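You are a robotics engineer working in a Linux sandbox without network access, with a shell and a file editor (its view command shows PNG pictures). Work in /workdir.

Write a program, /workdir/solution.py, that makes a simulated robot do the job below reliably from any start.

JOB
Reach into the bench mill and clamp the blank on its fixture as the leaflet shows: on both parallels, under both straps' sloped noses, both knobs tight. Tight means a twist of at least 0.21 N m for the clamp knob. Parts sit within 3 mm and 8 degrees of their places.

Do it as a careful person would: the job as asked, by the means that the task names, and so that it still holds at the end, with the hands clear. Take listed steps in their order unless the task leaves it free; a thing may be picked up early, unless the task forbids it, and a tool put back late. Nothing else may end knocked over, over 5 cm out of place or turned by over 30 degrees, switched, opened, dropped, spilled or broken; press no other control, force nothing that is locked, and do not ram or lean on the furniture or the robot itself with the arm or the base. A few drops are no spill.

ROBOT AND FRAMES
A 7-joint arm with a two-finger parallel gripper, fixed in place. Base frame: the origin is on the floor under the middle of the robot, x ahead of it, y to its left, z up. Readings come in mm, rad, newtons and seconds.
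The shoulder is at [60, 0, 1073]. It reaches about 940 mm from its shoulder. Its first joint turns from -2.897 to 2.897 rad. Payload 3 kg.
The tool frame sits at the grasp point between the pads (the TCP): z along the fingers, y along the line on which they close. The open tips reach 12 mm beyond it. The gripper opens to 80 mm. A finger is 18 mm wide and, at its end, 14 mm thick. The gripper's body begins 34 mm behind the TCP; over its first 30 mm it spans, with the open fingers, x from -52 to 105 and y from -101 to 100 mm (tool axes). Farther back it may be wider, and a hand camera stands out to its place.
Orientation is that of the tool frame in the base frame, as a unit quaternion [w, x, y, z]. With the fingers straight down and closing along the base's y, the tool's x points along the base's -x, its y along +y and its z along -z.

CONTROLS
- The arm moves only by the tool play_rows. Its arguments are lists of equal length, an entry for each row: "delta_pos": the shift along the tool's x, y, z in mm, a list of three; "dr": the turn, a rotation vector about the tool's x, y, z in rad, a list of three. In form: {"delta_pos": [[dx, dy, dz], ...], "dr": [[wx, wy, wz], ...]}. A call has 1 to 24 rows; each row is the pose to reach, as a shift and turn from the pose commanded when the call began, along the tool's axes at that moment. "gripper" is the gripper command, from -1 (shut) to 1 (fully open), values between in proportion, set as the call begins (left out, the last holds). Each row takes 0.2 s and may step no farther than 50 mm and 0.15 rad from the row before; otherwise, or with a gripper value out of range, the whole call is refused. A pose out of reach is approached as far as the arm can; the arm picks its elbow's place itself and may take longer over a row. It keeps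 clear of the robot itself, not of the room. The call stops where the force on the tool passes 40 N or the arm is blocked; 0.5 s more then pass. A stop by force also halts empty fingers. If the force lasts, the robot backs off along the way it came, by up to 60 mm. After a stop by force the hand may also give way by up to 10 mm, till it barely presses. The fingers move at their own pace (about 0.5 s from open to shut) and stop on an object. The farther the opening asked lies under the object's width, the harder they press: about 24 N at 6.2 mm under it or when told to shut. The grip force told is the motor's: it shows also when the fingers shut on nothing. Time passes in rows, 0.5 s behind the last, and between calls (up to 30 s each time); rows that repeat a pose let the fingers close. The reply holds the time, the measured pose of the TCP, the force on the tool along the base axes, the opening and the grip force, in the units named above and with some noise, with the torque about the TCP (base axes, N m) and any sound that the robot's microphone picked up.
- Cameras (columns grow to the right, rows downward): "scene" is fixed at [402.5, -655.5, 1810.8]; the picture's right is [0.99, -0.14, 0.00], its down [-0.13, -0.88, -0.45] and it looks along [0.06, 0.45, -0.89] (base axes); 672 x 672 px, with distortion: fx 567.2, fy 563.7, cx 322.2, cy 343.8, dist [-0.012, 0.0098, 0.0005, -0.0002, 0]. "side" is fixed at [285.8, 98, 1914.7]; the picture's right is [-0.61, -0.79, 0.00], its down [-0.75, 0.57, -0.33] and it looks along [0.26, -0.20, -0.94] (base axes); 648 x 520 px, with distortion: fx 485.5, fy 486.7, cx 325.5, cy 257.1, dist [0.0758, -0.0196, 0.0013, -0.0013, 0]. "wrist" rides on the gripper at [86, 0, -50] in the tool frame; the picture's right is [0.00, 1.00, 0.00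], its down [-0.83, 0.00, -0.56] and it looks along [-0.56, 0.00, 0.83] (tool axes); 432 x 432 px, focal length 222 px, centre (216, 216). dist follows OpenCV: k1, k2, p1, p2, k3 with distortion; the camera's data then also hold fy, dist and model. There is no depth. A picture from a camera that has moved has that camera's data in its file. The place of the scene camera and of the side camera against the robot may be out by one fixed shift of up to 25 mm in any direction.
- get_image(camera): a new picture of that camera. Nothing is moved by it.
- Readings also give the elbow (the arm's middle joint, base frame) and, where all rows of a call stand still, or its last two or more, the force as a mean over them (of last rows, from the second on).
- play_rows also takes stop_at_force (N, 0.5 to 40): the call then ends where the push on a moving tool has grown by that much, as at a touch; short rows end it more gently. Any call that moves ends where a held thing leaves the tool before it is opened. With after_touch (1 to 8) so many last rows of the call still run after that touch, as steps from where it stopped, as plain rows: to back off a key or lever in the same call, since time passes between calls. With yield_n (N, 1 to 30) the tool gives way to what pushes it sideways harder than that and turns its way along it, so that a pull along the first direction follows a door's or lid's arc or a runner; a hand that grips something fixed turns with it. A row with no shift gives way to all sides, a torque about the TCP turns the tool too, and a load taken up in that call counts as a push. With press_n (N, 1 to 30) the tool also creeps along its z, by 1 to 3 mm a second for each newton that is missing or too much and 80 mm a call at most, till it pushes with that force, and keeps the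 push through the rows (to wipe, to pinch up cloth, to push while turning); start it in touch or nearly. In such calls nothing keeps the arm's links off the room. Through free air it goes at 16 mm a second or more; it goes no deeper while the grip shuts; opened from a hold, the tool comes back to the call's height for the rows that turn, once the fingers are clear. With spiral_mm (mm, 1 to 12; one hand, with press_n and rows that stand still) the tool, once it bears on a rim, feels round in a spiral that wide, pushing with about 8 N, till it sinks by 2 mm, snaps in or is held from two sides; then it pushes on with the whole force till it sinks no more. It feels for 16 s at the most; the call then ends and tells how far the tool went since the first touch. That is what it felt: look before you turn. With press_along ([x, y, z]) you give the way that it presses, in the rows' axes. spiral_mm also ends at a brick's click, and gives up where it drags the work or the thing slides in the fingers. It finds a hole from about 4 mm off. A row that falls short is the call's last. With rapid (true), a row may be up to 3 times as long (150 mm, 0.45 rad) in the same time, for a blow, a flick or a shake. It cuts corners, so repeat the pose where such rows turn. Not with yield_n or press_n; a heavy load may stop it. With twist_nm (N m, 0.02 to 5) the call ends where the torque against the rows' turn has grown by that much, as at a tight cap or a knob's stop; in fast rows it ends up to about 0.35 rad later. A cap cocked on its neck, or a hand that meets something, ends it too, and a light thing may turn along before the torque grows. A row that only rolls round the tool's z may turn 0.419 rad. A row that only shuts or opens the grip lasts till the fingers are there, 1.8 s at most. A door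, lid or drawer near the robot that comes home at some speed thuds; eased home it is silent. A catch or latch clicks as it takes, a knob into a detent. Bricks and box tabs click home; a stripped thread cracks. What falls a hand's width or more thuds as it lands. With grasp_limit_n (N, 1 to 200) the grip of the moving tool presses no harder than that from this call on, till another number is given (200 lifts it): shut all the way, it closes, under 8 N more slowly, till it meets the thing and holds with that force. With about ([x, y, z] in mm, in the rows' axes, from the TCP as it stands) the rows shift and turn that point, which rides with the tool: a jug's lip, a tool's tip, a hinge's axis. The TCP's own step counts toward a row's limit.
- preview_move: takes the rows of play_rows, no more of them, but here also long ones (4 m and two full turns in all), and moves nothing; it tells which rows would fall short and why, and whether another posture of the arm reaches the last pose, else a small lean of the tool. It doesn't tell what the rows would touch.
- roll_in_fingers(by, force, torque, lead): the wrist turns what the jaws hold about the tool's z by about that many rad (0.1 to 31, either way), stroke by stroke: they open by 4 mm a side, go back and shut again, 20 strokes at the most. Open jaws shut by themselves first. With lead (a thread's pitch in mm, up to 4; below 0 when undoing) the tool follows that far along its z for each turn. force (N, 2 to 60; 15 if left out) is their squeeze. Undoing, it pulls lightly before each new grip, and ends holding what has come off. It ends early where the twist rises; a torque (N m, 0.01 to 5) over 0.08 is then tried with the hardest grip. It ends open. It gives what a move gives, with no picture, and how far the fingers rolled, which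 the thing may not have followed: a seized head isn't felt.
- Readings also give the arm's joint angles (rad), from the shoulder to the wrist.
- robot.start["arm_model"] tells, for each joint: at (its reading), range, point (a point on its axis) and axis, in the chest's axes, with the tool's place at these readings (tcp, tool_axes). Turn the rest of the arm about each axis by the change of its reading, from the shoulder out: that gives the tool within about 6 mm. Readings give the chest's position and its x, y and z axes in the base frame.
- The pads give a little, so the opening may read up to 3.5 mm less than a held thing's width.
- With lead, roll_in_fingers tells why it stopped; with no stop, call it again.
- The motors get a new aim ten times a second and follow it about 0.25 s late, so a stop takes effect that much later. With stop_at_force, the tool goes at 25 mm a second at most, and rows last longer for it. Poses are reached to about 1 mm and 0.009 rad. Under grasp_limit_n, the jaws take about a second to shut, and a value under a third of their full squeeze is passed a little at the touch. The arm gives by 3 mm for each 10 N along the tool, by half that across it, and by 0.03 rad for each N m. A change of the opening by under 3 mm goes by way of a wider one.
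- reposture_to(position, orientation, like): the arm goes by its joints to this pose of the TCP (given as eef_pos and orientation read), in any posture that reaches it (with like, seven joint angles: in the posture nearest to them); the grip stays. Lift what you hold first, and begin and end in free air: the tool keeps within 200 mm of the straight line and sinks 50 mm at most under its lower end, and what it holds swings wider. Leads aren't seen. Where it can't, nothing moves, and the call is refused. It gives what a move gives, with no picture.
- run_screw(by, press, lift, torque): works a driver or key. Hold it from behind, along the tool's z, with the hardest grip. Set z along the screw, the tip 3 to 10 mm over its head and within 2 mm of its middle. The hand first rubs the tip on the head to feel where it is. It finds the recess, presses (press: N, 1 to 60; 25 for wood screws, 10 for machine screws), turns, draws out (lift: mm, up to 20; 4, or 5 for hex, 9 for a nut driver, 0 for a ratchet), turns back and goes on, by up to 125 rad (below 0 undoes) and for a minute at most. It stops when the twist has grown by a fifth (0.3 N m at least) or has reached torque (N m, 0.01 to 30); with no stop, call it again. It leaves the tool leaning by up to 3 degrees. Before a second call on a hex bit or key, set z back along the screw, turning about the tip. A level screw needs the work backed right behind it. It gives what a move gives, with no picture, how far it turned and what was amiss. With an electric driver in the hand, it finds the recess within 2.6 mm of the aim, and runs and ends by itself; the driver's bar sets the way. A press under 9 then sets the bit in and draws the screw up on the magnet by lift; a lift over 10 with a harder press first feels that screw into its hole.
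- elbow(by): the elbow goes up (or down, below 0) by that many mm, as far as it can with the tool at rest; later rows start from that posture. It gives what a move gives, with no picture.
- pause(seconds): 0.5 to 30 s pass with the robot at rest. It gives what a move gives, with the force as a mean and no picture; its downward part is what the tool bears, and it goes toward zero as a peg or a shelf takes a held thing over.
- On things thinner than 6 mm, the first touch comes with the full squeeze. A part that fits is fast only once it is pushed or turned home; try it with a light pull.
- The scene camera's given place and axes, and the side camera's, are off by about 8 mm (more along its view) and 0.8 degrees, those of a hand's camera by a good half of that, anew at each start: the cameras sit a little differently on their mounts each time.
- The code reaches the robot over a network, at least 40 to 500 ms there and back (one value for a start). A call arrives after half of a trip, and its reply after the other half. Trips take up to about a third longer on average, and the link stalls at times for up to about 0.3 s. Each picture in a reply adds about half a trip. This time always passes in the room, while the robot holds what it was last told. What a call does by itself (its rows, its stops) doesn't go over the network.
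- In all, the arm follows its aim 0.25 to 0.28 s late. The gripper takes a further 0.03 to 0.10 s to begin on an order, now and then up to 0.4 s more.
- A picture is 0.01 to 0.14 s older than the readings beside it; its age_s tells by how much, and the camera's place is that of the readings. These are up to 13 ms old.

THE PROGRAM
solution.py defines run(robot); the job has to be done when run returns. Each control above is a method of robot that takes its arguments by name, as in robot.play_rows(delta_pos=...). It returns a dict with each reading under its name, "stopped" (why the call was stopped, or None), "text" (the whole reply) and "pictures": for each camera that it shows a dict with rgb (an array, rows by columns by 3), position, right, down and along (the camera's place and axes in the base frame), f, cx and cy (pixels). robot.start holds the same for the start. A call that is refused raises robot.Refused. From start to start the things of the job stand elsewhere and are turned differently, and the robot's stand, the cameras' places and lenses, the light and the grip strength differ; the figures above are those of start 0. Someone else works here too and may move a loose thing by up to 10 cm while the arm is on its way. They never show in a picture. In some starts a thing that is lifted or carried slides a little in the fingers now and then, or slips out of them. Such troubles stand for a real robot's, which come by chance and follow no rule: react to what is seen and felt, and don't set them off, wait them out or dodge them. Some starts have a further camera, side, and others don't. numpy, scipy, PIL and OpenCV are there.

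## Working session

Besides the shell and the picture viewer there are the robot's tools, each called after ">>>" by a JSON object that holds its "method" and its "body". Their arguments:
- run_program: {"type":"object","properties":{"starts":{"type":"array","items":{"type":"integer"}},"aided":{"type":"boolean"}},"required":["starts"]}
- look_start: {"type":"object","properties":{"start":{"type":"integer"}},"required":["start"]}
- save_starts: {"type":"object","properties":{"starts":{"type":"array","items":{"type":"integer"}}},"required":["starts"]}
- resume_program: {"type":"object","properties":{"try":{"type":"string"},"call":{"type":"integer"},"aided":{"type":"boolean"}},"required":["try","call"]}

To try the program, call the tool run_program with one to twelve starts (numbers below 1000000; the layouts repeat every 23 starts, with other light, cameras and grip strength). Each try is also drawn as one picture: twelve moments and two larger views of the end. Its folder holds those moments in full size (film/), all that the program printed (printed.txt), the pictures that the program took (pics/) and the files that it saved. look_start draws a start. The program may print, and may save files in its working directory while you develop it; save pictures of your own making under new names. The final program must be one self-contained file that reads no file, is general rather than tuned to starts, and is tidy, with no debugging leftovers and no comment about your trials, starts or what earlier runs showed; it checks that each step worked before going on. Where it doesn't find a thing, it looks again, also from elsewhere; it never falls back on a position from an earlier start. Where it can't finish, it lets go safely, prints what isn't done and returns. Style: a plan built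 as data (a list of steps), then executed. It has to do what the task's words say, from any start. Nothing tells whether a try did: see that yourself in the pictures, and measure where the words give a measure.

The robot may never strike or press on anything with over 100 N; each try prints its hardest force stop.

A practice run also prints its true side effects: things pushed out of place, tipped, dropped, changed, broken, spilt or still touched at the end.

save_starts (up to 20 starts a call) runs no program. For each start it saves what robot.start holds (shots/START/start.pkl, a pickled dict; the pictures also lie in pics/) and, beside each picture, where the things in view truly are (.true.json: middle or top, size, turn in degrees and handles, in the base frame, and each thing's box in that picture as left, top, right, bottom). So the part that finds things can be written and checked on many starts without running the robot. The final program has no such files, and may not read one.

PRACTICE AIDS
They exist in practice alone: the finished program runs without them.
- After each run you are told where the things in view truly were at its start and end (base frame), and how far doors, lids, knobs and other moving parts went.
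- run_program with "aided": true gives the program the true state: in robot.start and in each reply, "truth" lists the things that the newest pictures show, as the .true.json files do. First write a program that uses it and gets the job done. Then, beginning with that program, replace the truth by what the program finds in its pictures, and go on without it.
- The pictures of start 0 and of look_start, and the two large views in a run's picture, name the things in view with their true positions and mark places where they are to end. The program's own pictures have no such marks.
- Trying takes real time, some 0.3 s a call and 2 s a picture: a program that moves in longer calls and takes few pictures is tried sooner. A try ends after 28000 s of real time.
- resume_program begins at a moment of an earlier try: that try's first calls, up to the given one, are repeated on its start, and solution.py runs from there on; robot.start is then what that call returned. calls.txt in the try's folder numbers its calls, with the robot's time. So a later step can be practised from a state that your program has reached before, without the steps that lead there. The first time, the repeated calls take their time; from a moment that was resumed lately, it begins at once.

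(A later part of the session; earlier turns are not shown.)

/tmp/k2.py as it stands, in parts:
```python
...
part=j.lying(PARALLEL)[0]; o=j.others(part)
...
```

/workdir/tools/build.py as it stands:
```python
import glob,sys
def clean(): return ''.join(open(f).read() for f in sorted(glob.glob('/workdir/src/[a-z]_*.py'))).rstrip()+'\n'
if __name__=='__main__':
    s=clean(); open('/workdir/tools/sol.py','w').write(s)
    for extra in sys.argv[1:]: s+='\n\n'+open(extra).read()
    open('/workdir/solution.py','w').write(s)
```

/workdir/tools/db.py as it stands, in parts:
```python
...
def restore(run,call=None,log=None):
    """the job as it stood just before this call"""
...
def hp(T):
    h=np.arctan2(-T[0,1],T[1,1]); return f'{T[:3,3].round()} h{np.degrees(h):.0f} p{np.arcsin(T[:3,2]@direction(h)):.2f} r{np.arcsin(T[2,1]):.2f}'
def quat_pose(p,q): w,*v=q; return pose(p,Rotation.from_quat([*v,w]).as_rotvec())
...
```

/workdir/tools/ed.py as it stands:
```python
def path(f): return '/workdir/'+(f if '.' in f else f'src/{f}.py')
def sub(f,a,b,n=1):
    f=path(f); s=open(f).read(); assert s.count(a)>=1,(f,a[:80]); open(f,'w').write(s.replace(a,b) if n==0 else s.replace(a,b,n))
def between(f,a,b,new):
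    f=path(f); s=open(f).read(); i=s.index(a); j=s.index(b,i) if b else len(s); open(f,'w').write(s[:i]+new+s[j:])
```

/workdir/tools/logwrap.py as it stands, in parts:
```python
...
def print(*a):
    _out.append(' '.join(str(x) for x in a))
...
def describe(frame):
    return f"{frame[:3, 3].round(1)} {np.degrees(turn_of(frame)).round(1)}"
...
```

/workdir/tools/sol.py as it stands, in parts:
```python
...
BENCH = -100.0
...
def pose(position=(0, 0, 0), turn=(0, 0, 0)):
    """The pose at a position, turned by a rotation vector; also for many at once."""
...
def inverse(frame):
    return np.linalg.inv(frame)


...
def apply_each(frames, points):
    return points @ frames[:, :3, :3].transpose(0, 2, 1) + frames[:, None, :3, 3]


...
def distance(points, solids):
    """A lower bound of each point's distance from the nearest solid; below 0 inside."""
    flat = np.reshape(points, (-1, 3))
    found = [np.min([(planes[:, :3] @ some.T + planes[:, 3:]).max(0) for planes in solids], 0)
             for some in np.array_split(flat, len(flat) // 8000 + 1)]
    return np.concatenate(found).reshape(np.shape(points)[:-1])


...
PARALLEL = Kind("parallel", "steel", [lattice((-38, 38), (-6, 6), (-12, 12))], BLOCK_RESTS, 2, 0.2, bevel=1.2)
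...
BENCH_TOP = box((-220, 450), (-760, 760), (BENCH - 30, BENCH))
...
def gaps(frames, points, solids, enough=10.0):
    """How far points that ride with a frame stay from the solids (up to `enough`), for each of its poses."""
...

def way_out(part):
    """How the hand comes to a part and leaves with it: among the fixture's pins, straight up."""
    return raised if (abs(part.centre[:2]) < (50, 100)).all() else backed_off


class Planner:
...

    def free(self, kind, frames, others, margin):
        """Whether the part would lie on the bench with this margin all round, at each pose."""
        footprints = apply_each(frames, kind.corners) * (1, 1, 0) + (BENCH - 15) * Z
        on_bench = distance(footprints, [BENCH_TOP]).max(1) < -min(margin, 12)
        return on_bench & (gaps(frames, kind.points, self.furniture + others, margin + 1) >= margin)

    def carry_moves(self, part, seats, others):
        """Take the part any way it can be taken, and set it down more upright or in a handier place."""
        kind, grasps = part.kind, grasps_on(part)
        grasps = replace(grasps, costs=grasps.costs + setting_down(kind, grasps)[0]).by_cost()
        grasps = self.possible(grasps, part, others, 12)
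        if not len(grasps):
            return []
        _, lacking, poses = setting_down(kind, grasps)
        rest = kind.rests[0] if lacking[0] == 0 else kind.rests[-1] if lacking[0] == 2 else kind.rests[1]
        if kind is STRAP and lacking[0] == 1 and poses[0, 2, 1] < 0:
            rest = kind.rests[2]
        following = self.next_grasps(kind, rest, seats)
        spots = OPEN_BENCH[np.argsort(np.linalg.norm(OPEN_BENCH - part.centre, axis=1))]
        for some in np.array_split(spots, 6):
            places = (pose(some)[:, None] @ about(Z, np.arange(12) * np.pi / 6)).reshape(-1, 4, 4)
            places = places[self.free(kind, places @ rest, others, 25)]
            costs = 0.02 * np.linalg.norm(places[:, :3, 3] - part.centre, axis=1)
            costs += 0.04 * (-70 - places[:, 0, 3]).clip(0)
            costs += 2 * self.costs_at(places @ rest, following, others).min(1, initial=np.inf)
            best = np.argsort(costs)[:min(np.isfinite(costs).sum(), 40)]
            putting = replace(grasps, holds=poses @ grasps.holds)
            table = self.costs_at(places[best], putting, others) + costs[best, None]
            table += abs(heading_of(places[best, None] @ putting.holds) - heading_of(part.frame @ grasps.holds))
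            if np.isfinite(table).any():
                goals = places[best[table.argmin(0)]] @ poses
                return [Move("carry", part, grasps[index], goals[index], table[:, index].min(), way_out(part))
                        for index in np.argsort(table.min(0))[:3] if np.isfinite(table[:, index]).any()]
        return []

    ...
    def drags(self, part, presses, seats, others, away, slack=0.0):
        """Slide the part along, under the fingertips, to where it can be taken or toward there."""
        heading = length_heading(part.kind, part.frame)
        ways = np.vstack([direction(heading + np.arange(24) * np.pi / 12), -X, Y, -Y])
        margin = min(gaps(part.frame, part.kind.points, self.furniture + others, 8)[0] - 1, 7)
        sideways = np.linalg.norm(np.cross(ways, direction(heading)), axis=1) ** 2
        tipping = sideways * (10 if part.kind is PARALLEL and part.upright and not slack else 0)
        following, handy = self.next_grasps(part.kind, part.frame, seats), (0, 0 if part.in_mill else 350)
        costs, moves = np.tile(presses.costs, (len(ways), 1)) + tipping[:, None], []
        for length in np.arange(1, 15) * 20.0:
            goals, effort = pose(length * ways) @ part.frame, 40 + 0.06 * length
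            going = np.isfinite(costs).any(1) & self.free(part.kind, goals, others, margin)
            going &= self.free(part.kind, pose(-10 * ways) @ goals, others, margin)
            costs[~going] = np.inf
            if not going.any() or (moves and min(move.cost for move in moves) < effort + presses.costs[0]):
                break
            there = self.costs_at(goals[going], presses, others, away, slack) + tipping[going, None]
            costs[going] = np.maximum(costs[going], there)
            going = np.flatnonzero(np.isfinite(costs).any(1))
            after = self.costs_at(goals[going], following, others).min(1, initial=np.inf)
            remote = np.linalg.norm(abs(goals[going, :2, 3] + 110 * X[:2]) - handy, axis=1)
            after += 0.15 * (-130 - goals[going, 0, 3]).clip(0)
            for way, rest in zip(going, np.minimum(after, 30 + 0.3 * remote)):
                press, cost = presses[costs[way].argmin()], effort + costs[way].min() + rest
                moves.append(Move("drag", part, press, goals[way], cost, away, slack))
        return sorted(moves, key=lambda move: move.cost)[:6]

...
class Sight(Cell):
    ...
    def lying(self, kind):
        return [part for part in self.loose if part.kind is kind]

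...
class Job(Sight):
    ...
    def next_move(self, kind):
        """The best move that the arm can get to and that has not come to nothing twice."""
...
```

```bash
cd /workdir && cat src/d_stray.py && cat /tmp/t5.py && cat tools/fall.py && cat tools/logwrap.py
```

```text
# ---------------------------------------------------------------------------------------- parts that lie any way at all

def changes(picture, before, level):
    """For each pixel from 0 to 1 whether it differs from an earlier picture taken from the same place."""
    pixels = lattice((60, 370), (60, 260)).astype(np.float32)
    warp = cv2.getPerspectiveTransform(before.project(picture.on_level(pixels, level)).astype(np.float32), pixels)
    now, then = (np.log(cv2.GaussianBlur(rgb, (0, 0), 0.8) + 20) for rgb in
                 (picture.rgb, cv2.warpPerspective(before.rgb, warp, picture.size, borderMode=cv2.BORDER_REPLICATE)))
    then += np.median((now - then)[::4, ::4], axis=(0, 1))
    beyond = np.maximum(now - cv2.dilate(then, np.ones((3, 3))), cv2.erode(then, np.ones((3, 3))) - now)
    return np.clip((beyond.max(2) - 0.03) / 0.1, 0, 1)


def agreement(clues, mill, spots, solids):
    """How far the pictures agree (-1 to 1) that a thing fills each spot. A clue is a picture and its evidence."""
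    total, count = np.zeros((2, len(spots)))
    for picture, evidence in clues:
        pixels = picture.project(apply(mill, spots))
        seen = np.flatnonzero(picture.holds(pixels))
        seen = seen[~hidden(apply(inverse(mill), picture.eye()), spots[seen], solids)]
        seen = seen[~picture.behind_fingers(apply(mill, spots[seen]))]
        value = sample(evidence, pixels[seen])
        total[seen] += value
        count[seen] += abs(value)
    return np.where(distance(spots, solids) > -1, total / (count + 1), -1)


def evolve(frames, score, spreads, count, random):
    """Improve poses by jolting the best of them at random, by one spread (mm) after the other."""
    for spread in spreads:
        best = frames[np.argsort(-score(frames))[:count // 12]]
        jolts = random.normal(size=(2, count, 3)) * random.uniform(0, spread, (2, count, 1))
        jolted = best[random.integers(len(best), size=count)] @ pose(jolts[0], jolts[1] / (10, 25, 25))
        frames = np.concatenate([best, jolted])
    return frames[np.argsort(-score(frames))]


def sharpen(pictures, kind, frames, widest, count, gates):
    """The pose near these at which the part's edges fit the pictures best. Gates say which pixels count."""
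    random = np.random.default_rng(0)
    for spread in range(widest, 0, -1):
        def score(poses):
            return sum(edge_support(picture, kind, poses, max(0.8, spread / 2), gate)
                       for picture, gate in zip(pictures, gates))

        frames = evolve(frames, score, [spread], count, random)
    return fit_part(pictures, kind, frames[0], frames[0], ANY_WAY, FINE_STAGES)[0]


LOOK_ALIKES = {PARALLEL: [(PARALLEL_ABOVE_POCKET, pose())], BLANK: [], KNOB: [(KNOB, pose(11 * Z, np.pi * X))],
               STRAP: [(STRAP, about(axis, np.pi)) for axis in (X, Y, Z)]}


def pin_down(pictures, mill, part, spreads, count):
    """The part as near pictures show it: in about its known pose, or turned over with much the same outline."""
    kind, results = part.kind, []
    start = mill @ part.frame @ about(X, np.pi * (kind.colour == "steel" and part.frame[2, 2] < 0))
    for (shape, flip), widest in itertools.product([(kind, pose()), *LOOK_ALIKES[kind]], spreads):
        frame = sharpen(pictures, shape, (start @ flip)[None], widest, count, [1] * len(pictures))
        supports = [edge_support(picture, shape, frame[None])[0] for picture in pictures]
        support = max(np.mean(supports), max(supports) - 0.25)
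        masks = [stencil(picture, kind, frame) for picture in pictures]
        fill = np.mean([((2 * picture.likeness[kind.colour] - 1) * mask).sum() / max(abs(mask).sum(), 1)
                        for picture, mask in zip(pictures, masks)])
        score = support + fill * (kind is KNOB) - 0.04 * turn_of(flip).any()
        results.append((score, Part(kind, inverse(mill) @ frame, support, pinned=True)))
    return max(results, key=lambda result: result[0])[1]


def find_fallen(clues, mill, kind, region, solids):
    """The part in any pose within a region (its two far corners), and the pictures that show it best."""
    axes = [np.arange(low, high, 7.0) for low, high in zip(*region)]
    spots = lattice(*axes)
    filling = agreement(clues, mill, spots, solids).clip(0) ** 2
    filling = gaussian_filter(filling.reshape([len(axis) for axis in axes]), 1.3, mode="constant").ravel()
    if filling.max() < 0.02:
        return None, []
    corner = spots[filling.argmax()] - 75
    spots = corner + 3 * lattice(*[range(51)] * 3)
    filling = agreement(clues, mill, spots, solids)
    inner = lattice(*(np.linspace(-half, half, int(half / 5) + 2) * (1 - 2 / half) for half in kind.half))
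    inner = inner[distance(inner, kind.solids[:1]) < 0]
    shell = kind.points[::2] + 6 * unit(kind.points[::2] / kind.half ** 2)

    def filling_at(frames, points):
        cells = ((apply_each(frames, points) - corner) / 3 + 0.5).astype(int).clip(0, 50)
        return filling.reshape(51, 51, 51)[tuple(cells.T)]

    def score(frames):
        return filling_at(frames, inner).mean(0) - 0.4 * filling_at(frames, shell).clip(0).mean(0)

    def worth(clue):
        points = apply(frames[0], inner)
        nearness = np.linalg.norm(apply(mill, points[0]) - clue[0].eye()) ** -0.5
        return agreement([clue], mill, points, solids).mean() * nearness

    random = np.random.default_rng(0)
    weights = filling.clip(0) ** 3
    frames = pose(random.choice(spots, 20000, p=weights / weights.sum()), Rotation.random(20000, random).as_rotvec())
    frames = evolve(frames, score, (6, 4), 9000, random)[:1500]
    pictures, evidences = zip(*sorted(clues, key=worth, reverse=True)[:5])
    gates = [cv2.dilate((evidence >= 0).astype(np.float32), np.ones((5, 5))) for evidence in evidences]
    return Part(kind, inverse(mill) @ sharpen(pictures, kind, mill @ frames, 5, 1200, gates)), pictures


from fall import *
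for f in HARD:
    M,kind,clues,near,T=case(f); part,pics=find_fallen(clues,M,kind,INSIDE_MILL,SOL)
    far=[p for p,_ in clues if p.holds(p.project(apply(M@part.frame,1.3*kind.corners))).all() and not p.behind_fingers(apply(M@part.frame,kind.corners)).any()]
    far=sorted(far,key=lambda p:np.linalg.norm(p.eye()-apply(M,part.centre)))[:3]
    pp=near+far; out=[]
    for seed in (0,1):
        t=time.time(); random=np.random.default_rng(seed); N=20000
        frames=M@pose(part.centre+random.uniform(-25,25,(N,3)),Rotation.random(N,random).as_rotvec())
        fr=sharpen(pp,kind,frames,9,3000,[1]*len(pp)); s=[edge_support(p,kind,fr[None])[0] for p in pp]
        out.append(f'{np.linalg.norm((inverse(M)@fr)[:3,3]-T):.1f} {np.round(s,2)} {np.mean(s):.2f} {time.time()-t:.0f}s')
    print(f[10:-4],round(np.linalg.norm(part.centre-T),1),*out)
from db import *
import time
def case(f):
    c=pickle.load(open(f,'rb')); M=c['M']; kind=[k for k in KINDS if k.name==c['kind']][0]
    far=[(Picture(*a),Picture(*b)) for a,b in c['far']]; near=[Picture(*a) for a in c['near']]
    clues=[(p,2*(changes(p,b,M[2,3]-20) if kind.colour=='steel' else p.likeness[kind.colour])-1) for p,b in far]
    for p,e in clues:
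        for k,fr,*_ in c['others']:
            if KINDS[k].colour==kind.colour or kind.colour=='steel':
                o=filled(p.project(apply(M@fr,1.15*KINDS[k].corners)),e.shape); e[(cv2.dilate(o,np.ones((9,9)))>0)&(e>0)]=0
    return M,kind,clues,near,(np.array(c['T'][0]) if c['T'] else None)
SOL=MILL_BODY[:2] + MILL_BODY[4:6] + FIXTURE_BODY[:2]
HARD=sorted(glob.glob('/tmp/fall/037*')+glob.glob('/tmp/fall/044_start179*')); ALL=sorted(glob.glob('/tmp/fall/*'))
import pickle as _pickle
_out = []
_print = print
def print(*a):
    _out.append(' '.join(str(x) for x in a))
np.set_printoptions(suppress=True, linewidth=200)
_jobs, _states = [], {}
_init = Job.__init__
def _new(self, robot):
    _init(self, robot); _jobs.append(self)
Job.__init__ = _new
def _snap(i):
    for j in _jobs[:1]:
        P = lambda ps: [(KINDS.index(p.kind), p.frame.copy(), p.share, p.range) for p in ps]
        _states[i] = dict(mill=j.mill, leaflet=j.leaflet, load=j.load, loose=P(j.loose), seated=P(j.seated), mount=j.arm.mount.copy(), line=len(_out))
class _Logged:
    def __init__(self, robot):
        self._r = robot; self.start = robot.start; self.Refused = robot.Refused; self.log = [('start', {}, robot.start)]
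    def __getattr__(self, name):
        f = getattr(self._r, name)
        def call(**kw):
            _snap(len(self.log))
            try:
                r = f(**kw)
            except self.Refused as e:
                print('   REFUSED', name, e); self.log.append((name, kw, e.args)); raise
            self.log.append((name, kw, r))
            extra = [l for l in r['text'].split('\n') if not l.startswith('stopped in row') and l.split(':')[0] not in ('stops so far','stopped',"joints allow a turn about the tool's z of",'truth','t','eef_pos','orientation','wrist_force','ft_torque','width','grasp_force','joint angles','elbow','chest position','chest axes','taken','mean force')]
            if extra or (r['stopped'] and 'as much as was asked' not in r['stopped']): print('   #%d' % (len(self.log) - 1), name, (r['stopped'] or '').replace('the force on the tool changed by as much as was asked','touch').split(';')[0], extra or '')
            return r
        return call
_run = run
def run(robot):
    robot = _Logged(robot)
    try:
        _run(robot)
    finally:
        open('out.txt', 'w').write('\n'.join(_out) + '\n'); _print(_out[-1][:150])
        _snap(len(robot.log)); _pickle.dump(_states, open('states.pkl', 'wb'))
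        _pickle.dump(robot.log, open('log.pkl', 'wb'))
def describe(frame):
    return f"{frame[:3, 3].round(1)} {np.degrees(turn_of(frame)).round(1)}"
def _wrap(owner, name, after):
    f = getattr(owner, name)
    def g(*a, **k):
        r = f(*a, **k); after(r, *a, **k); return r
    setattr(owner, name, g)
_attempt = Job.attempt
def _att(self, move):
    print(move.way, move.part.kind.name, move.part.centre.round(), move.goal[:3, 3].round(), round(move.cost), "w", move.grasp.widths, "t", self.arm.reply["t"])
    try: _attempt(self, move)
    except Lost:
        print("   LOST", move.part.kind.name, "at", self.hand[:3, 3].round()); raise
Job.attempt = _att
_wrap(Job, 'find_again', lambda r, s, p: print("   not there") if r is None else print("   refined", describe(inverse(p.frame) @ r.frame), round(r.share, 2)))
_wrap(Job, 'take', lambda r, s, m: print("   gripped", r, s.arm.opening, s.arm.reply["grasp_force"]))
_wrap(Job, 'lower', lambda r, s, goal, *a: print("   lowered", describe(inverse(goal) @ s.hand @ s.held), s.arm.reply["wrist_force"]))
_wrap(Job, 'start_thread', lambda r, s, seat: print("   started", s.hand[:3, 3].round(1)))
_pin = pin_down
def pin_down(pictures, mill, part, *more):
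    r = _pin(pictures, mill, part, *more); print("   seen", describe(inverse(part.frame) @ r.frame), round(r.share, 2))
    if not any(lies_in(r, s) for s in SEATS[r.kind]): print("   NOT SEATED", describe(r.frame))
    return r
_ff = find_fallen
def find_fallen(*a):
    r = _ff(*a); print("   rough", None if r[0] is None else describe(r[0].frame)); return r
```

```bash
cd /workdir && cat src/a_head.py | sed -n 1,153p && cat tools/db.py
```

```text
"""Clamp a blank on the fixture of a bench mill: two parallels, the blank, two straps, two knobs.

Lengths are in mm, angles in rad, poses are 4 x 4 matrices. The mill's frame has its origin in the
middle of the fixture plate's top, x into the mill, y to the left and z up.
"""
import contextlib
import heapq
import itertools
from dataclasses import dataclass, replace
from typing import Callable

import cv2
import numpy as np
from scipy.ndimage import gaussian_filter, map_coordinates
from scipy.spatial import ConvexHull
from scipy.spatial.transform import Rotation

X, Y, Z = np.eye(3)
QUARTER = np.pi / 2

BENCH_HEIGHT = 740.0
BENCH = -100.0
STUD_Y, STUD_TOP = 62.0, 60.0
POCKET_X = 17.0


class Trouble(Exception):
    """A step did not work out."""


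class Lost(Exception):
    """The held part has left the fingers."""


# ---------------------------------------------------------------------------------------------------------------- poses

def pose(position=(0, 0, 0), turn=(0, 0, 0)):
    """The pose at a position, turned by a rotation vector; also for many at once."""
    position, turn = np.broadcast_arrays(np.asarray(position, float), np.asarray(turn, float))
    result = np.tile(np.eye(4), position.shape[:-1] + (1, 1))
    result[..., :3, :3] = Rotation.from_rotvec(turn.copy()).as_matrix()
    result[..., :3, 3] = position
    return result


def about(axis, angle):
    return pose(turn=np.multiply.outer(angle, axis))


def inverse(frame):
    return np.linalg.inv(frame)


def apply(frame, points):
    return np.asarray(points) @ frame[:3, :3].T + frame[:3, 3]


def apply_each(frames, points):
    return points @ frames[:, :3, :3].transpose(0, 2, 1) + frames[:, None, :3, 3]


def lowest(frames, points):
    """The height of the lowest of the points that ride with a frame, for each of its poses."""
    return (frames[..., 2, :3] @ points.T).min(-1) + frames[..., 2, 3]


def turn_of(frame):
    return Rotation.from_matrix(frame[:3, :3]).as_rotvec()


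def shifted(frame, shift):
    return pose(shift) @ frame


def apart(first, second):
    """The distance and the angle between two poses."""
    step = inverse(first) @ second
    return np.linalg.norm(step[:3, 3]), np.linalg.norm(turn_of(step))


def shares_of(step, shares):
    """Poses that lie these shares of the way along a step."""
    return pose(np.outer(shares, step[:3, 3]), np.outer(shares, turn_of(step)))


def hand_pose(position, heading, pitch=0.0, roll=0.0):
    """Fingers down with the camera facing along heading; a pitch above 0 swings the tips that way."""
    return pose(position) @ about(Z, heading) @ about(Y, np.pi - pitch) @ about(X, roll)


def lattice(*axes):
    return np.stack(np.meshgrid(*axes, indexing="ij"), -1).reshape(-1, len(axes)).astype(float)


def unit(vectors):
    return vectors / np.maximum(np.linalg.norm(vectors, axis=-1, keepdims=True), 1e-9)


def direction(angle):
    return np.stack([np.cos(angle), np.sin(angle), np.zeros_like(angle)], -1)


def box_points(xs, ys, zs, spacing):
    """Points on the surface of a box."""
    points = lattice(*(np.linspace(*span, int(np.ceil(abs(span[1] - span[0]) / spacing)) + 1) for span in (xs, ys, zs)))
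    return points[((points == points.min(0)) | (points == points.max(0))).any(1)]


def extruded(outline, ys):
    return np.array([(x, y, z) for x, z in outline for y in ys], float)


def turned(outline, count=24):
    """The corners of a round body with this outline of radii and heights."""
    angles = np.arange(count) * 2 * np.pi / count
    return np.array([radius * direction(angle) + height * Z for radius, height in outline for angle in angles])


def solid(points, bevels=()):
    """A convex solid as its planes. Planes with the normals in `bevels` make distances from its edges truer."""
    planes = np.unique(ConvexHull(points).equations.round(6), axis=0)
    return np.vstack([planes, *([*normal, -(points @ normal).max()] for normal in bevels)])


def box(xs, ys, zs):
    return solid(lattice(xs, ys, zs))


def both_sides(points, bevels=()):
    return [solid(points, bevels) * (1, side, 1, 1) for side in (1, -1)]


def distance(points, solids):
    """A lower bound of each point's distance from the nearest solid; below 0 inside."""
    flat = np.reshape(points, (-1, 3))
    found = [np.min([(planes[:, :3] @ some.T + planes[:, 3:]).max(0) for planes in solids], 0)
             for some in np.array_split(flat, len(flat) // 8000 + 1)]
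    return np.concatenate(found).reshape(np.shape(points)[:-1])


def behind(eyes, points, planes):
    """For each eye and point, whether the solid is in the way."""
    near = planes[:, :3] @ points.T + planes[:, 3:]
    far = (eyes @ planes[:, :3].T + planes[:, 3])[:, :, None]
    crossing = near / (near - far + 1e-9)
    enters = np.where(near > 0, np.where(far > 0, 2, crossing), 0).max(1)
    return enters < np.where((near <= 0) & (far > 0), crossing, 1).min(1)


def hidden(eye, points, solids):
    return np.any([behind(eye[None], points, planes)[0] for planes in solids], 0)


import sys, glob, json, pickle, re, numpy as np
sys.path.insert(0,'/workdir/tools')
import sol
from sol import *
def rundir(s): return sorted(glob.glob(f'/workdir/runs/00[678]_start{s}'))[0]
def mill_of(s):
    t=open(rundir(s)+'/printed.txt').read()
    m=re.search(r'MILL (\[.*?\]) (\S+) (\[.*?\])',t)
    return pose(eval(m[1]),float(m[2])*Z), np.array(eval(m[3]))
EXTRA={2:[('clamp strap',[483,91,747],178)],15:[('clamp knob',[547,268,752],161)],17:[('clamp knob',[896,302,752],-122)],19:[('clamp knob',[643,418,752],20)]}
def truth(s):
    out={}
    for f in glob.glob(f'/workdir/shots/{s}/pics/*.true.json'):
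        for t in json.load(open(f))['things']: out[(t['name'],tuple(t['centre']))]=(t['name'],t['centre'],t['yaw'])
    return sorted(list(out.values())+EXTRA.get(s,[]))
def pictures(path,mount):
    """wrist pictures of a logged run"""
    log=pickle.load(open(path+'/log.pkl','rb')); out=[]; last=None
    for i,(name,kw,r) in enumerate(log):
        if not isinstance(r,dict): continue
        if 'eef_pos' in r: last=r
        if name=='get_image' and kw['camera']=='wrist':
            p=Picture(r['pictures']['wrist'],np.array(last['eef_pos']),mount,last['width'],white_balance(log[0][2]['pictures']['wrist'])); p.call=i; out.append(p)
    return out
def tri(obs,M):
    A=np.zeros((3,3));b=np.zeros(3)
    for p,px in obs:
        C=inverse(M)@p.camera(); d=C[:3,:3]@np.r_[(np.array(px)-p.centre)/p.focal,1]; d/=np.linalg.norm(d); N=np.eye(3)-np.outer(d,d); A+=N; b+=N@C[:3,3]
    return np.linalg.solve(A,b)
def run_mill(path):
    m=re.search(r'MILL (\[.*?\]) (\S+) (\[.*?\])',open(path+'/printed.txt').read())
    return pose(eval(m[1]),float(m[2])*Z), np.array(eval(m[3]))
def big(p,k=2): return cv2.resize(np.ascontiguousarray(p.rgb[...,::-1]).astype(np.uint8),None,fx=k,fy=k,interpolation=cv2.INTER_CUBIC)
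def wire(im,p,pts,k=2,col=(0,255,255),closed=False):
    pts=np.asarray(pts,float)
    if closed: pts=np.vstack([pts,pts[:1]])
    for a,b in zip(pts[:-1],pts[1:]):
        L=np.linspace(a,b,30); C=p.camera(); L=L[(L-C[:3,3])@C[:3,2]>10]
        if len(L)>1: cv2.polylines(im,[np.round(((p.project(L)+0.5)*k-0.5)*16).astype(np.int32)],False,col,1,cv2.LINE_AA,4)
np.set_printoptions(suppress=True,linewidth=200,precision=2)
class Dummy:
    class Refused(Exception): pass
    def __init__(self,start): self.start=start
def load(run): return pickle.load(open(f'/workdir/runs/{run}/log.pkl','rb'))
def restore(run,call=None,log=None):
    """the job as it stood just before this call"""
    import os
    log=log or load(run); call=len(log) if call is None else call
    j=Job(Dummy(log[0][2])); f=f'/workdir/runs/{run}/states.pkl'
    if os.path.exists(f):
        st=pickle.load(open(f,'rb'))[call]; P=lambda ps:[Part(KINDS[k],*r) for k,*r in ps]
        j.mill,j.leaflet,j.load,j.loose,j.seated=st['mill'],st['leaflet'],st['load'],P(st['loose']),P(st['seated']); j.arm.mount[:]=st['mount']
    else:
        m=re.search(r'fixture at \[(.*?)\], turned (\S+)',open(f'/workdir/runs/{run}/out.txt').read()); j.mill=pose([float(v) for v in m[1].split()],np.radians(float(m[2]))*Z)
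        j.leaflet=pickle.load(open('/workdir/tools/leaflets.pkl','rb'))[int(run.split('start')[1])%23]
        j.log=log; ps=[pic_at(j,i) for i,l in enumerate(log) if l[0]=='get_image'][:7]; pl=np.r_[j.mill[:3,3],turn_of(j.mill)[2]]; fit_fixture(ps,[search_fixture(p,pl,14,.015) for p in ps],j.arm.mount)
    j.arm.note([r for _,_,r in log[:call] if isinstance(r,dict) and 'eef_pos' in r][-1]); j.log=log
    return j
def pic_at(j,i):
    last=[r for _,_,r in j.log[:i] if isinstance(r,dict) and 'eef_pos' in r][-1]
    return Picture(j.log[i][2]['pictures']['wrist'],np.array(last['eef_pos']),j.arm.mount,last['width'],j.arm.gains)
def things(j,i,name=''):
    T=j.log[i][2]['truth']; T=T['things'] if isinstance(T,dict) else T
    return [(t['name'],apply(inverse(j.mill),t['centre']).round(1).tolist(),round(t['yaw']-np.degrees(turn_of(j.mill)[2])),t.get('tilt')) for t in T if name in t['name']]
def hp(T):
    h=np.arctan2(-T[0,1],T[1,1]); return f'{T[:3,3].round()} h{np.degrees(h):.0f} p{np.arcsin(T[:3,2]@direction(h)):.2f} r{np.arcsin(T[2,1]):.2f}'
def quat_pose(p,q): w,*v=q; return pose(p,Rotation.from_quat([*v,w]).as_rotvec())
def draw_part(im,p,kind,frame,k=2,col=(0,255,255),dots=True):
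    e=kind.seen_edges(frame,p.eye(),False); pts=apply(frame,e[:,:3]); px=p.project(pts)[~p.behind_fingers(pts)]
    for x,y in (px+0.5)*k-0.5: cv2.circle(im,(int(round(x)),int(round(y))),1,col,-1)
def describe(frame):
    return f"{frame[:3, 3].round(1)} {np.degrees(turn_of(frame)).round(1)}"
def saved_pics(run,mount):
    from PIL import Image
    out=[]; gains=None
    for f in sorted(glob.glob(f'/workdir/runs/{run}/pics/*_wrist.png')):
        d=json.load(open(f[:-3]+'json')); d['rgb']=np.array(Image.open(f))
        if gains is None: gains=white_balance(d)
        p=Picture(d); tool=p.given@inverse(CAMERA_IN_TOOL); p=Picture(d,tool[:3,3],mount,80.0,gains); p.name=f[-13:-10]; out.append(p)
    return out
```

```bash
cd /workdir && cat > /tmp/e.py <<'EOF'
from ed import *
sub('f_plan','''def way_out(part):''','''def inset(kind, frames):
    """How far in from the bench's edges a part lies, at each pose."""
    return -distance(apply_each(frames, kind.corners) * (1, 1, 0) + (BENCH - 15) * Z, [BENCH_TOP]).max(1)


def way_out(part):''')
sub('f_plan','''    def free(self, kind, frames, others, margin):
        """Whether the part would lie on the bench with this margin all round, at each pose."""
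        footprints = apply_each(frames, kind.corners) * (1, 1, 0) + (BENCH - 15) * Z
        on_bench = distance(footprints, [BENCH_TOP]).max(1) < -min(margin, 12)
        return on_bench & (gaps(frames, kind.points, self.furniture + others, margin + 1) >= margin)
''','''    def free(self, kind, frames, others, margin, rim):
        """Whether the part would have this margin all round and this rim of bench beyond it, at each pose."""
        room = gaps(frames, kind.points, self.furniture + others, margin + 1)
        return (room >= margin) & (inset(kind, frames) > rim)
''')
sub('f_plan','self.free(kind, places @ rest, others, 25)','self.free(kind, places @ rest, others, 25, 12)')
sub('f_plan','''        sideways = np.linalg.norm''','''        rim = min(inset(part.kind, part.frame[None])[0] - 1, 7)
        sideways = np.linalg.norm''')
sub('f_plan','self.free(part.kind, goals, others, margin)','self.free(part.kind, goals, others, margin, rim)')
sub('f_plan','self.free(part.kind, pose(-10 * ways) @ goals, others, margin)','self.free(part.kind, pose(-10 * ways) @ goals, others, margin, rim)')
EOF
PYTHONPATH=$PYTHONPATH:tools python3 /tmp/e.py && python3 tools/build.py tools/logwrap.py && cat > /tmp/t6.py <<'EOF'
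from db import *
import time
j=restore('044_start181')
print([(p.kind.name,describe(p.frame)) for p in j.loose])
for p in j.lying(PARALLEL): print('inset',inset(PARALLEL,p.frame[None]))
t=time.time(); m=j.next_move(PARALLEL); print(time.time()-t)
if m: print(m.way,describe(m.part.frame),describe(m.goal),hp(m.tool),m.cost,m.slack)
EOF
cd tools && export OMP_NUM_THREADS=1 && PYTHONPATH=$PYTHONPATH:. timeout 500 python3 /tmp/t6.py; cat ../runs/044_start181/out.txt | cut -c1-170 | tail -40; sed -n 1,60p ../src/c_mill.py
```

```text
[('parallel', '[-185.6  164.   -94. ] [85. 35. 35.]'), ('blank', '[-153.2  411.1  -89. ] [  0.   -0.  159.3]'), ('strap', '[  -3.4 -315.   -93. ] [   0.    -0.  -131.3]'), ('strap', '[  81.3 -366.5  -93. ] [-0.  -0.  28.4]'), ('knob', '[  68.3 -462.7  -87.5] [-0.  -0.  -0.2]'), ('knob', '[ -95.5 -232.   -87.5] [ 0.  -0.  -3.1]')]
inset [-0.99]
1.196509599685669
drag [-185.6  164.   -94. ] [85. 35. 35.] [-184.9  344.   -94. ] [85. 35. 35.] [-185.  163.  -73.] h150 p-0.57 r-0.00 106.76142182015968 0.0
fixture at [570.3 250.3 840. ], turned 0.1 degrees, from 7 views
done: the fixture found
done: the parts looked for
carry parallel [-117.  284.  -88.] [-80. 320. -88.] 19 w 76.0 t 52.0
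   refined [-0.2  0.1 -0. ] [0.  0.  0.1] 0.61
   gripped True 76.0 32.0
   lowered [-0.5 -0.  -0. ] [-0.  -0.1 -0.1] [0.3, 0.6, -0.1]
seat parallel [-79. 321. -88.] [17.  0.  5.] 5 w 12.0 t 81.0
   refined [-0.6  0.1  0. ] [-0.  -0.  -0.7] 0.66
   gripped True 11.8 32.2
   lowered [ 0.5 -0.1 -0.2] [-0.1 -0.2  0. ] [-1.0, -0.2, 1.1]
   seen [-0.  -0.2 -0.4] [-2.2 -0.7  0.9] 0.64
drag parallel [-170.   68.  -88.] [-170.  288.  -88.] 70 w 0.0 t 125.9
   refined [-1.   0.3  0. ] [0.  0.  0.4] 0.66
   #87 play_rows stopped in row 12: the force on the tool passed its limit at 40 N (the readings are from after the stop) 
stopped: a parallel cannot be reached; not done: both parallels in their pockets; the blank on the parallels; both straps on their studs, noses on the blank; both knobs t
# -------------------------------------------------------------------------------------------------- finding the fixture

HOUSING = solid(extruded([(-150, -90), (-150, -20), (-134, -20), (190, 372), (400, 372), (400, -90)], (-210, 210)))
AROUND_MILL = np.vstack([lattice(range(-190, 200, 55), [-330, -245, 245, 330], [BENCH]),
                         lattice([-195, -165], range(-200, 201, 50), [BENCH])])
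NOT_BENCH = np.vstack([lattice(range(-130, 390, 100), [-200, 200], [-90]),
                       lattice([-135], range(-200, 201, 50), [-90, -45]),
                       lattice([-250], range(-400, 401, 100), [BENCH]),
                       [[x, y, 1.2 * x + 128] for x in (-80, 0, 80, 160) for y in (-200, 200)]])
DARK_IN_MILL = np.vstack([lattice([-140], range(-200, 201, 50), [-40]),
                          lattice([-110, 110, 170], [-160, -45, 45, 160], [-55])])


def spread_out(places, points):
    """The points of the mill's frame in the base frame, for each place (x, y, z, yaw) of the mill."""
    cos, sin = np.cos(places[:, 3:]), np.sin(places[:, 3:])
    x, y, z = points.T
    return np.stack([cos * x - sin * y, sin * x + cos * y, z + 0 * cos], -1) + places[:, None, :3]


def mill_scorer(picture):
    """A function that rates places of the mill: green bench around it, none on it, and dark within."""
    green, bright = picture.greenness > 0.11, picture.grey
    level = np.median(bright[green]) if green.any() else 120
    green &= bright > 0.35 * level
    green, dark = (cv2.GaussianBlur(mask.astype(np.float32), (0, 0), 4)
                   for mask in (green, (bright < 0.72 * level) & ~green))

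    def look(places, points, image):
        pixels = picture.project(spread_out(places, points))
        inside = picture.holds(pixels, 0)
        pixels = np.where(inside[..., None], pixels + 0.5, 0).astype(int)
        return image[pixels[..., 1], pixels[..., 0]], inside

    def score(places):
        offset = picture.eye() - places[:, :3]
        cos, sin = np.cos(places[:, 3]), np.sin(places[:, 3])
        eyes = np.c_[cos * offset[:, 0] + sin * offset[:, 1], cos * offset[:, 1] - sin * offset[:, 0], offset[:, 2]]
        value, inside = look(places, AROUND_MILL, green)
        total = ((1.3 * value - 0.3) * (inside & ~behind(eyes, AROUND_MILL, HOUSING))).sum(1)
        value, inside = look(places, NOT_BENCH, green)
        total -= 2 * (value * inside).sum(1)
        value, inside = look(places, DARK_IN_MILL, dark)
        return total + ((1.3 * value - 0.3) * inside).sum(1)

    return score


def rough_mill_place(pictures):
    """The mill's place (x, y, z, yaw) to a few cm, or None where no place stands out."""
    scorers = [mill_scorer(picture) for picture in pictures]

    def score(places):
        return np.concatenate([sum(scorer(some) for scorer in scorers)
                               for some in np.array_split(places, len(places) // 2000 + 1)])

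    places = lattice(range(-600, 1000, 30), range(-990, 1000, 30), [BENCH_HEIGHT - BENCH],
                     np.radians(range(-70, 71, 5)))
    places = places[abs(np.hypot(places[:, 0], places[:, 1]) - 690) < 310]
    places[:, 3] += np.arctan2(places[:, 1], places[:, 0])
```

```bash
cd /workdir/tools && export OMP_NUM_THREADS=1 && cat > /tmp/t7.py <<'EOF'
from db import *
j=restore('044_start181')
for i in range(80,92):
    n,kw,r=j.log[i]
    if isinstance(r,dict) and 'eef_pos' in r:
        T=inverse(j.mill)@quat_pose(r['eef_pos'],r['orientation'])
        print(i,n,len(kw.get('dr',[])),{k:v for k,v in kw.items() if k not in('dr','delta_pos')},hp(T),r['wrist_force'],r['t'],r['stopped'])
EOF
PYTHONPATH=$PYTHONPATH:. timeout 500 python3 /tmp/t7.py; cat ../src/e_arm.py | sed -n 95,209p; cat ../src/g_cell.py
```

```text
81 play_rows 3 {} [-189.   71.  -35.] h165 p-0.95 r-0.00 [0.4, -0.9, 0.3] 142.3 None
82 play_rows 10 {'stop_at_force': 4.0} [-176.   68.  -55.] h165 p-0.95 r-0.00 [-0.5, 0.2, 0.9] 145.0 None
83 play_rows 14 {'stop_at_force': 2} [-175.   68.  -62.] h165 p-0.95 r-0.00 [-0.1, 0.1, 0.4] 147.1 stopped in row 7: the force on the tool changed by as much as was asked; the commanded pose now lies on the row's line, as far along as the tool got
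84 play_rows 4 {'press_n': 8.0, 'press_along': [-0.8134154173103377, -4.2992573210626056e-07, 0.5816832117928655]} [-175.   69.  -62.] h165 p-0.95 r-0.00 [0.9, -1.6, 9.8] 148.5 None
85 play_rows 13 {'press_n': 8.0, 'press_along': [-0.8162601300850403, 0.002621698504671491, 0.577678566964799]} [-176.  126.  -62.] h165 p-0.96 r0.00 [-1.8, -3.8, 9.9] 151.8 None
86 play_rows 13 {'press_n': 8.0, 'press_along': [-0.8164599177004115, -5.199974000129337e-05, 0.577402112989435]} [-176.  185.  -71.] h165 p-0.95 r-0.00 [-1.4, -0.6, 2.3] 155.1 None
87 play_rows 12 {'press_n': 8.0, 'press_along': [-0.8137598979029497, 0.0011481917480224424, 0.5812000604100884]} [-175.  236.  -85.] h165 p-0.95 r-0.00 [-0.1, 0.2, 1.0] 158.3 stopped in row 12: the force on the tool passed its limit at 40 N (the readings are from after the stop); the commanded pose is now the measured one
88 play_rows 2 {} [-175.  236.  -77.] h165 p-0.95 r-0.00 [0.3, 0.2, -0.2] 159.4 None
89 play_rows 4 {} [-202.  243.  -22.] h165 p-0.95 r-0.00 [0.3, -0.7, 0.2] 160.9 None
91 play_rows 3 {'gripper': 1.0} [-202.  243.  -22.] h165 p-0.95 r-0.00 [-0.3, 0.2, 0.4] 170.6 None
                *both_sides(lattice((-33, -25), (24, 32), (0, 28)))]
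BACK_OF_BENCH = solid(np.vstack([lattice((330, 600), [-210], (BENCH, 100)), lattice((240, 600), [-760], (BENCH, 100))]))
ROOM_FOR_LEAFLET = solid(apply(mill_pose([185, 230, BENCH, 0.45]), LEAFLET_BODY * (1, 1.3, 1)))


def hand_points(opening):
    finger = FINGER + opening / 2 * Y
    return np.vstack([HAND_BODY, finger, finger * (1, -1, 1)])


def gaps(frames, points, solids, enough=10.0):
    """How far points that ride with a frame stay from the solids (up to `enough`), for each of its poses."""
    frames = np.reshape(frames, (-1, 4, 4))
    found = np.full(len(frames), float(enough))
    bounds = apply_each(frames, lattice(*zip(points.min(0), points.max(0))))
    for planes in solids:
        near = np.flatnonzero((bounds @ planes[:, :3].T + planes[:, 3]).min(1).max(1) < found)
        for some in np.array_split(near, len(near) // 8 + 1) if len(near) else ():
            local = planes @ frames[some]
            found[some] = np.minimum(found[some], (local[..., :3] @ points.T + local[..., 3:]).max(1).min(1))
    return found


def arm_gaps(chain, mill, postures, solids):
    """How far the wrist and forearm stay from the solids (mill's frame), for each posture."""
    tool, points, axes = chain.forward(postures)
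    elbow, wrist, side = points[:, 3], points[:, 5], axes[:, 5]
    balls = [(tool[:, :3, 3] - back * tool[:, :3, 2], 48) for back in (135, 170, 205, 245)]
    balls += [(wrist + share * (elbow - wrist), 58) for share in (0, 0.5, 0.7, 0.9)]
    balls += [(wrist + share * (elbow - wrist) + out * side, radius)
              for share, out, radius in ((0, 80, 52), (0.15, 86, 42), (0.33, 55, 52))]
    return np.min([distance(apply(inverse(mill), centre), solids) - radius for centre, radius in balls], 0)


class Arm:
    """Moves the robot to poses in the base frame and keeps its latest readings."""

    def __init__(self, robot):
        self.robot, self.chain = robot, Chain(robot.start)
        self.mount, self.aim, self.held_width = np.zeros(6), np.eye(4), 0.0
        self.gains = white_balance(robot.start["pictures"]["wrist"])
        self.note(robot.start)
        self.aim = self.tool

    def note(self, reply):
        w, *vector = reply["orientation"]
        self.tool = pose(reply["eef_pos"], Rotation.from_quat([*vector, w]).as_rotvec())
        self.reply, self.opening, self.joints = reply, reply["width"], np.array(reply["joint angles"])
        gap, angle = apart(self.aim, self.tool)
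        if "lies on the row's line" in (reply["stopped"] or "") and angle < 0.02:
            self.aim = shifted(self.aim, self.tool[:3, 3] - self.aim[:3, 3])
        elif reply["stopped"] or gap > 4 or angle > 0.025:
            self.aim = self.tool
        if self.held_width and (self.opening < self.held_width - 5 or "left the tool" in (reply["stopped"] or "")):
            raise Lost
        return reply

    def as_picture(self, camera, data):
        if camera != "wrist":
            return Picture(data)
        return Picture(data, self.tool[:3, 3], self.mount, self.opening, self.gains)

    def look(self, camera="wrist"):
        return self.as_picture(camera, self.robot.get_image(camera=camera)["pictures"][camera])

    def rows(self, poses, **options):
        steps = [inverse(self.aim) @ goal for goal in poses]
        self.aim = poses[-1]
        return self.note(self.robot.play_rows(delta_pos=[step[:3, 3].tolist() for step in steps],
                                              dr=[turn_of(step).tolist() for step in steps], **options))

    def follow(self, path, **options):
        """Pass through these poses, one a row, and come to rest. Tells whether nothing stopped the move."""
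        path = np.array([*path, path[-1]])
        return not any(self.rows(rows, **options)["stopped"] for rows in np.array_split(path, (len(path) + 23) // 24))

    def line(self, goal, pace=25.0, **options):
        """Move straight to goal by `pace` mm a row."""
        step = inverse(self.aim) @ goal
        count = int(np.max(np.divide(apart(self.aim, goal), (pace, TURN_PACE)))) + 1
        return self.follow(self.aim @ shares_of(step, np.arange(1, count + 1) / count), **options)

    def roll(self, angle):
        """Turn about the tool's own axis."""
        return self.follow(self.aim @ about(Z, np.linspace(0, angle, int(abs(angle) / ROLL_PACE) + 2)[1:]))

    def swing(self, first, second, pace=40.0):
        """Take the way that the tool takes as the joints go evenly from one posture to another."""
        rough = self.chain.forward(np.linspace(first, second, 21))[0]
        count = int(20 * np.max(np.divide([apart(*pair) for pair in zip(rough, rough[1:])], (pace, TURN_PACE)))) + 1
        path = self.chain.forward(np.linspace(first, second, count + 1))[0]
        return self.follow((path @ shares_of(inverse(path[0]) @ self.aim, np.linspace(1, 0, count + 1)))[1:])

    def settle(self, posture):
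        """Bring the elbow back to where a posture has it; the tool ends where it is."""
        *vector, w = Rotation.from_matrix(self.aim[:3, :3]).as_quat().tolist()
        with contextlib.suppress(self.robot.Refused):
            self.note(self.robot.reposture_to(position=self.aim[:3, 3].tolist(), orientation=[w, *vector],
                                              like=posture.tolist()))

    def feel(self, goal, pace, force=4.0):
        """Move slowly toward goal, up to a touch. Tells whether something was touched."""
        return not self.line(goal, pace, stop_at_force=force)

    def press(self, path, force, **options):
        """Follow these poses while pressing downward."""
        reply = self.rows(path, press_n=force, press_along=(-Z @ self.aim[:3, :3]).tolist(), **options)
        self.aim = self.tool
        return reply

    def grip(self, opening, **options):
        self.held_width = 0.0
        self.rows([self.aim] * 3, gripper=float(np.clip(opening / 40 - 1, -1, 1)), **options)


# ----------------------------------------------------------------------------------------------- getting about the mill

TRAVEL_MARGIN = 15.0
LOOSE_PARTS = box((-260, 600), (-1000, 1000), (BENCH - 30, BENCH + 12))
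SURVEY_OF_FIXTURE = [((-110, 0, 270), 0, 0, 0), ((-10, 0, 150), 0, 0, 0), ((25, 0, 105), 0, -0.33, 0),
                     ((-20, -70, 135), 0.5, -0.15, 0), ((-20, 70, 135), -0.5, -0.15, 0),
                     ((-40, 50, 120), QUARTER, -0.1, 0), ((0, 10, 90), QUARTER, -0.2, 0)]


class Cell(Planner):
    """The arm at the mill: knows where the mill is and finds ways around it."""

    def __init__(self, robot):
        self.arm = Arm(robot)
        super().__init__(self.arm.chain, np.eye(4))
        self.loose, self.seated, self.first_views = [], [], []
        self.load = np.empty((0, 3))

    def others(self, part=None):
        return [other.solid() for other in self.loose + self.seated if other is not part]

    def hand_at(self, position, heading, pitch=0.0, roll=0.0):
        return self.mill @ hand_pose(position, heading, pitch, roll)

    @property
    def hand(self):
        """The tool's pose in the mill's frame."""
        return inverse(self.mill) @ self.arm.tool

    def clearance(self, postures, solids, opening=None):
        """The least gap between the solids and the arm with its load, for each posture."""
        chain = self.arm.chain
        points = np.vstack([hand_points(self.arm.opening if opening is None else opening), self.load])
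        return np.minimum(arm_gaps(chain, self.mill, postures, solids),
                          gaps(inverse(self.mill) @ chain.forward(postures)[0], points, solids, 60))

    def waypoints(self, ends, postures):
        """Poses above both ends of a trip, and in front of the mill beside and between them."""
        rolls = np.clip(postures[:, 6], *(self.chain.limits[6] + (0.3, -0.3)))
        found, spots = [], set()
        for end, height in itertools.product(inverse(self.mill) @ ends, (60, 90, 120, 160, 210)):
            x, y, z = end[:3, 3].round()
            found += [self.mill @ raised(end, height - z)] if height > z + 5 else []
            spots |= {(x, y, height), *itertools.product((-105, -150), (y, np.clip(y, -130, 130)), [height])}
        spots = apply(self.mill, sorted(spots))
        for roll in rolls[:1 + (np.ptp(rolls) > 0.2)]:
            found.extend(hand_pose(spots, self.chain.bearing(spots) - roll))
        return found

    def passable(self, first, second, margins, solids, opening):
        """Whether the arm keeps the margins (at the start, on the way, at the end) between two postures."""
        postures = np.linspace(first, second, int(abs(first - second).max() / 0.06) + 8)
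        needed = np.interp(np.linspace(0, 1, len(postures)), (0, 0.3, 0.7, 1), np.repeat(margins, (1, 2, 1))) - 3
        if (self.clearance(postures, solids, opening) < needed).any():
            return False
        postures = self.chain.track(first, self.chain.forward(postures)[0])
        return (arm_gaps(self.chain, self.mill, postures, solids) > needed - 3).all()

    def route(self, goal, margin=TRAVEL_MARGIN, opening=None, least=7.0):
        """The postures on the shortest chain of joint moves to goal that keeps the margin, or at least `least`."""
        ends = np.array([self.arm.tool, goal])
        postures, room = self.chain.solve(ends)
        if room[1] < -JOINT_ROOM:
            return None
        postures[0] = self.arm.joints
        solids = self.furniture + self.others() + [LOOSE_PARTS]
        between, room = self.chain.solve(self.waypoints(ends, postures))
        between = between[(room > JOINT_ROOM) & (self.clearance(between, solids, opening) >= margin)]
        postures = np.vstack([postures, between])
        margins = np.minimum(self.clearance(postures[:2], solids, opening), margin).tolist() + [margin] * len(between)
        places = (inverse(self.mill) @ self.chain.forward(postures)[0])[:, :3, 3]
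        lengths = np.linalg.norm(places[:, None] - places, axis=2) + 20 * abs(postures[:, None, 6] - postures[:, 6])
        outward, upward = (-105 - places[2:, 0]).clip(0), (places[2:, 2] - 90).clip(0)
        tolls = np.r_[0, 0, 25 + 2 * outward + 0.8 * upward * bool(len(self.load))]
        queue, done = [(0.0, 0.0, [0])], set()
        while queue:
            _, cost, path = heapq.heappop(queue)
            before, last = ([0] + path)[-2:]
            needed = margins[before], margin, margins[last]
            if last in done or (last and not self.passable(postures[before], postures[last], needed, solids, opening)):
                continue
            if last == 1:
                return list(postures[path])
            done.add(last)
            for index in set(range(len(postures))) - done:
                total = cost + tolls[index] + lengths[last, index]
                heapq.heappush(queue, (total + lengths[index, 1], total, path + [index]))
        return self.route(goal, margin / 2, opening, least) if margin / 2 > least else None

    def mind_elbow(self, posture):
        """Take the planned posture where the arm has strayed from it and has the room to change."""
        room = self.clearance(np.linspace(self.arm.joints, posture, 12), self.furniture + self.others() + [LOOSE_PARTS])
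        if abs(self.arm.joints - posture).max() > 0.12 and room.min() > min(room[0], room[-1], 12) - 2:
            self.arm.settle(posture)

    def travel(self, goal, margin=TRAVEL_MARGIN):
        postures = self.route(goal, margin, least=1.5)
        if postures is None:
            raise Trouble("no free way for the arm")
        for first, second in zip(postures, postures[1:]):
            if not self.arm.swing(first, second, 30 if len(self.load) else 40):
                raise Trouble(f"the arm was stopped on its way ({self.arm.reply['stopped']})")
            self.mind_elbow(second)

    def reachable(self, goals, margin=TRAVEL_MARGIN):
        """Those of the poses that the arm can take with the margin all round."""
        postures, room = self.arm.chain.solve(goals)
        clear = self.clearance(postures, self.furniture + self.others() + [LOOSE_PARTS]) >= margin
        return list(itertools.compress(goals, clear & (room > JOINT_ROOM)))

    def spot_mill(self, pictures):
        """The mill's rough place from these pictures, else from new ones with the arm swung aside."""
        arm, first = self.arm, self.arm.joints
        for swing in (None, 0.6, -0.6, 0):
            if swing is not None:
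                posture = np.array([first[0] + first[2] + swing, -0.6, 0, 2.3, 0, 1.4, 0])
                arm.swing(arm.joints, posture)
                pictures = {camera: arm.look(camera) for camera in pictures}
            for some in (list(pictures.values()), *([one] for one in pictures.values())):
                place = rough_mill_place(some)
                if place is not None:
                    yield place

    def measure_fixture(self, place):
        """Look at the fixture from several sides; fit its place and the hand camera's mount to that."""
        self.mill, self.arm.mount[:] = mill_pose(place), 0
        pictures, shares = [], []
        for view in SURVEY_OF_FIXTURE:
            for goal in self.reachable([self.hand_at(*view)], 15):
                self.travel(goal, TRAVEL_MARGIN if pictures else 60)
                picture = self.arm.look()
                guess = search_fixture(picture, place, *((14, 0.015) if pictures else (60, 0.09)))
                mount = self.arm.mount.copy()
                better, shares = fit_fixture(pictures + [picture], [place] * len(pictures) + [guess], self.arm.mount)
                if min(shares) > 0.55:
                    pictures, place, self.mill = pictures + [picture], better, mill_pose(better)
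                else:
                    self.arm.mount[:] = mount
            if not pictures:
                return False
        self.first_views = pictures
        print(f"fixture at {place[:3].round(1)}, turned {np.degrees(place[3]):.1f} degrees, from {len(pictures)} views")
        return len(pictures) >= 4

    def find_fixture(self):
        start = self.arm.robot.start["pictures"]
        pictures = {camera: self.arm.as_picture(camera, data) for camera, data in start.items()}
        if not any(self.measure_fixture(place) for place in self.spot_mill(pictures)):
            raise Trouble("the fixture was not found")
```

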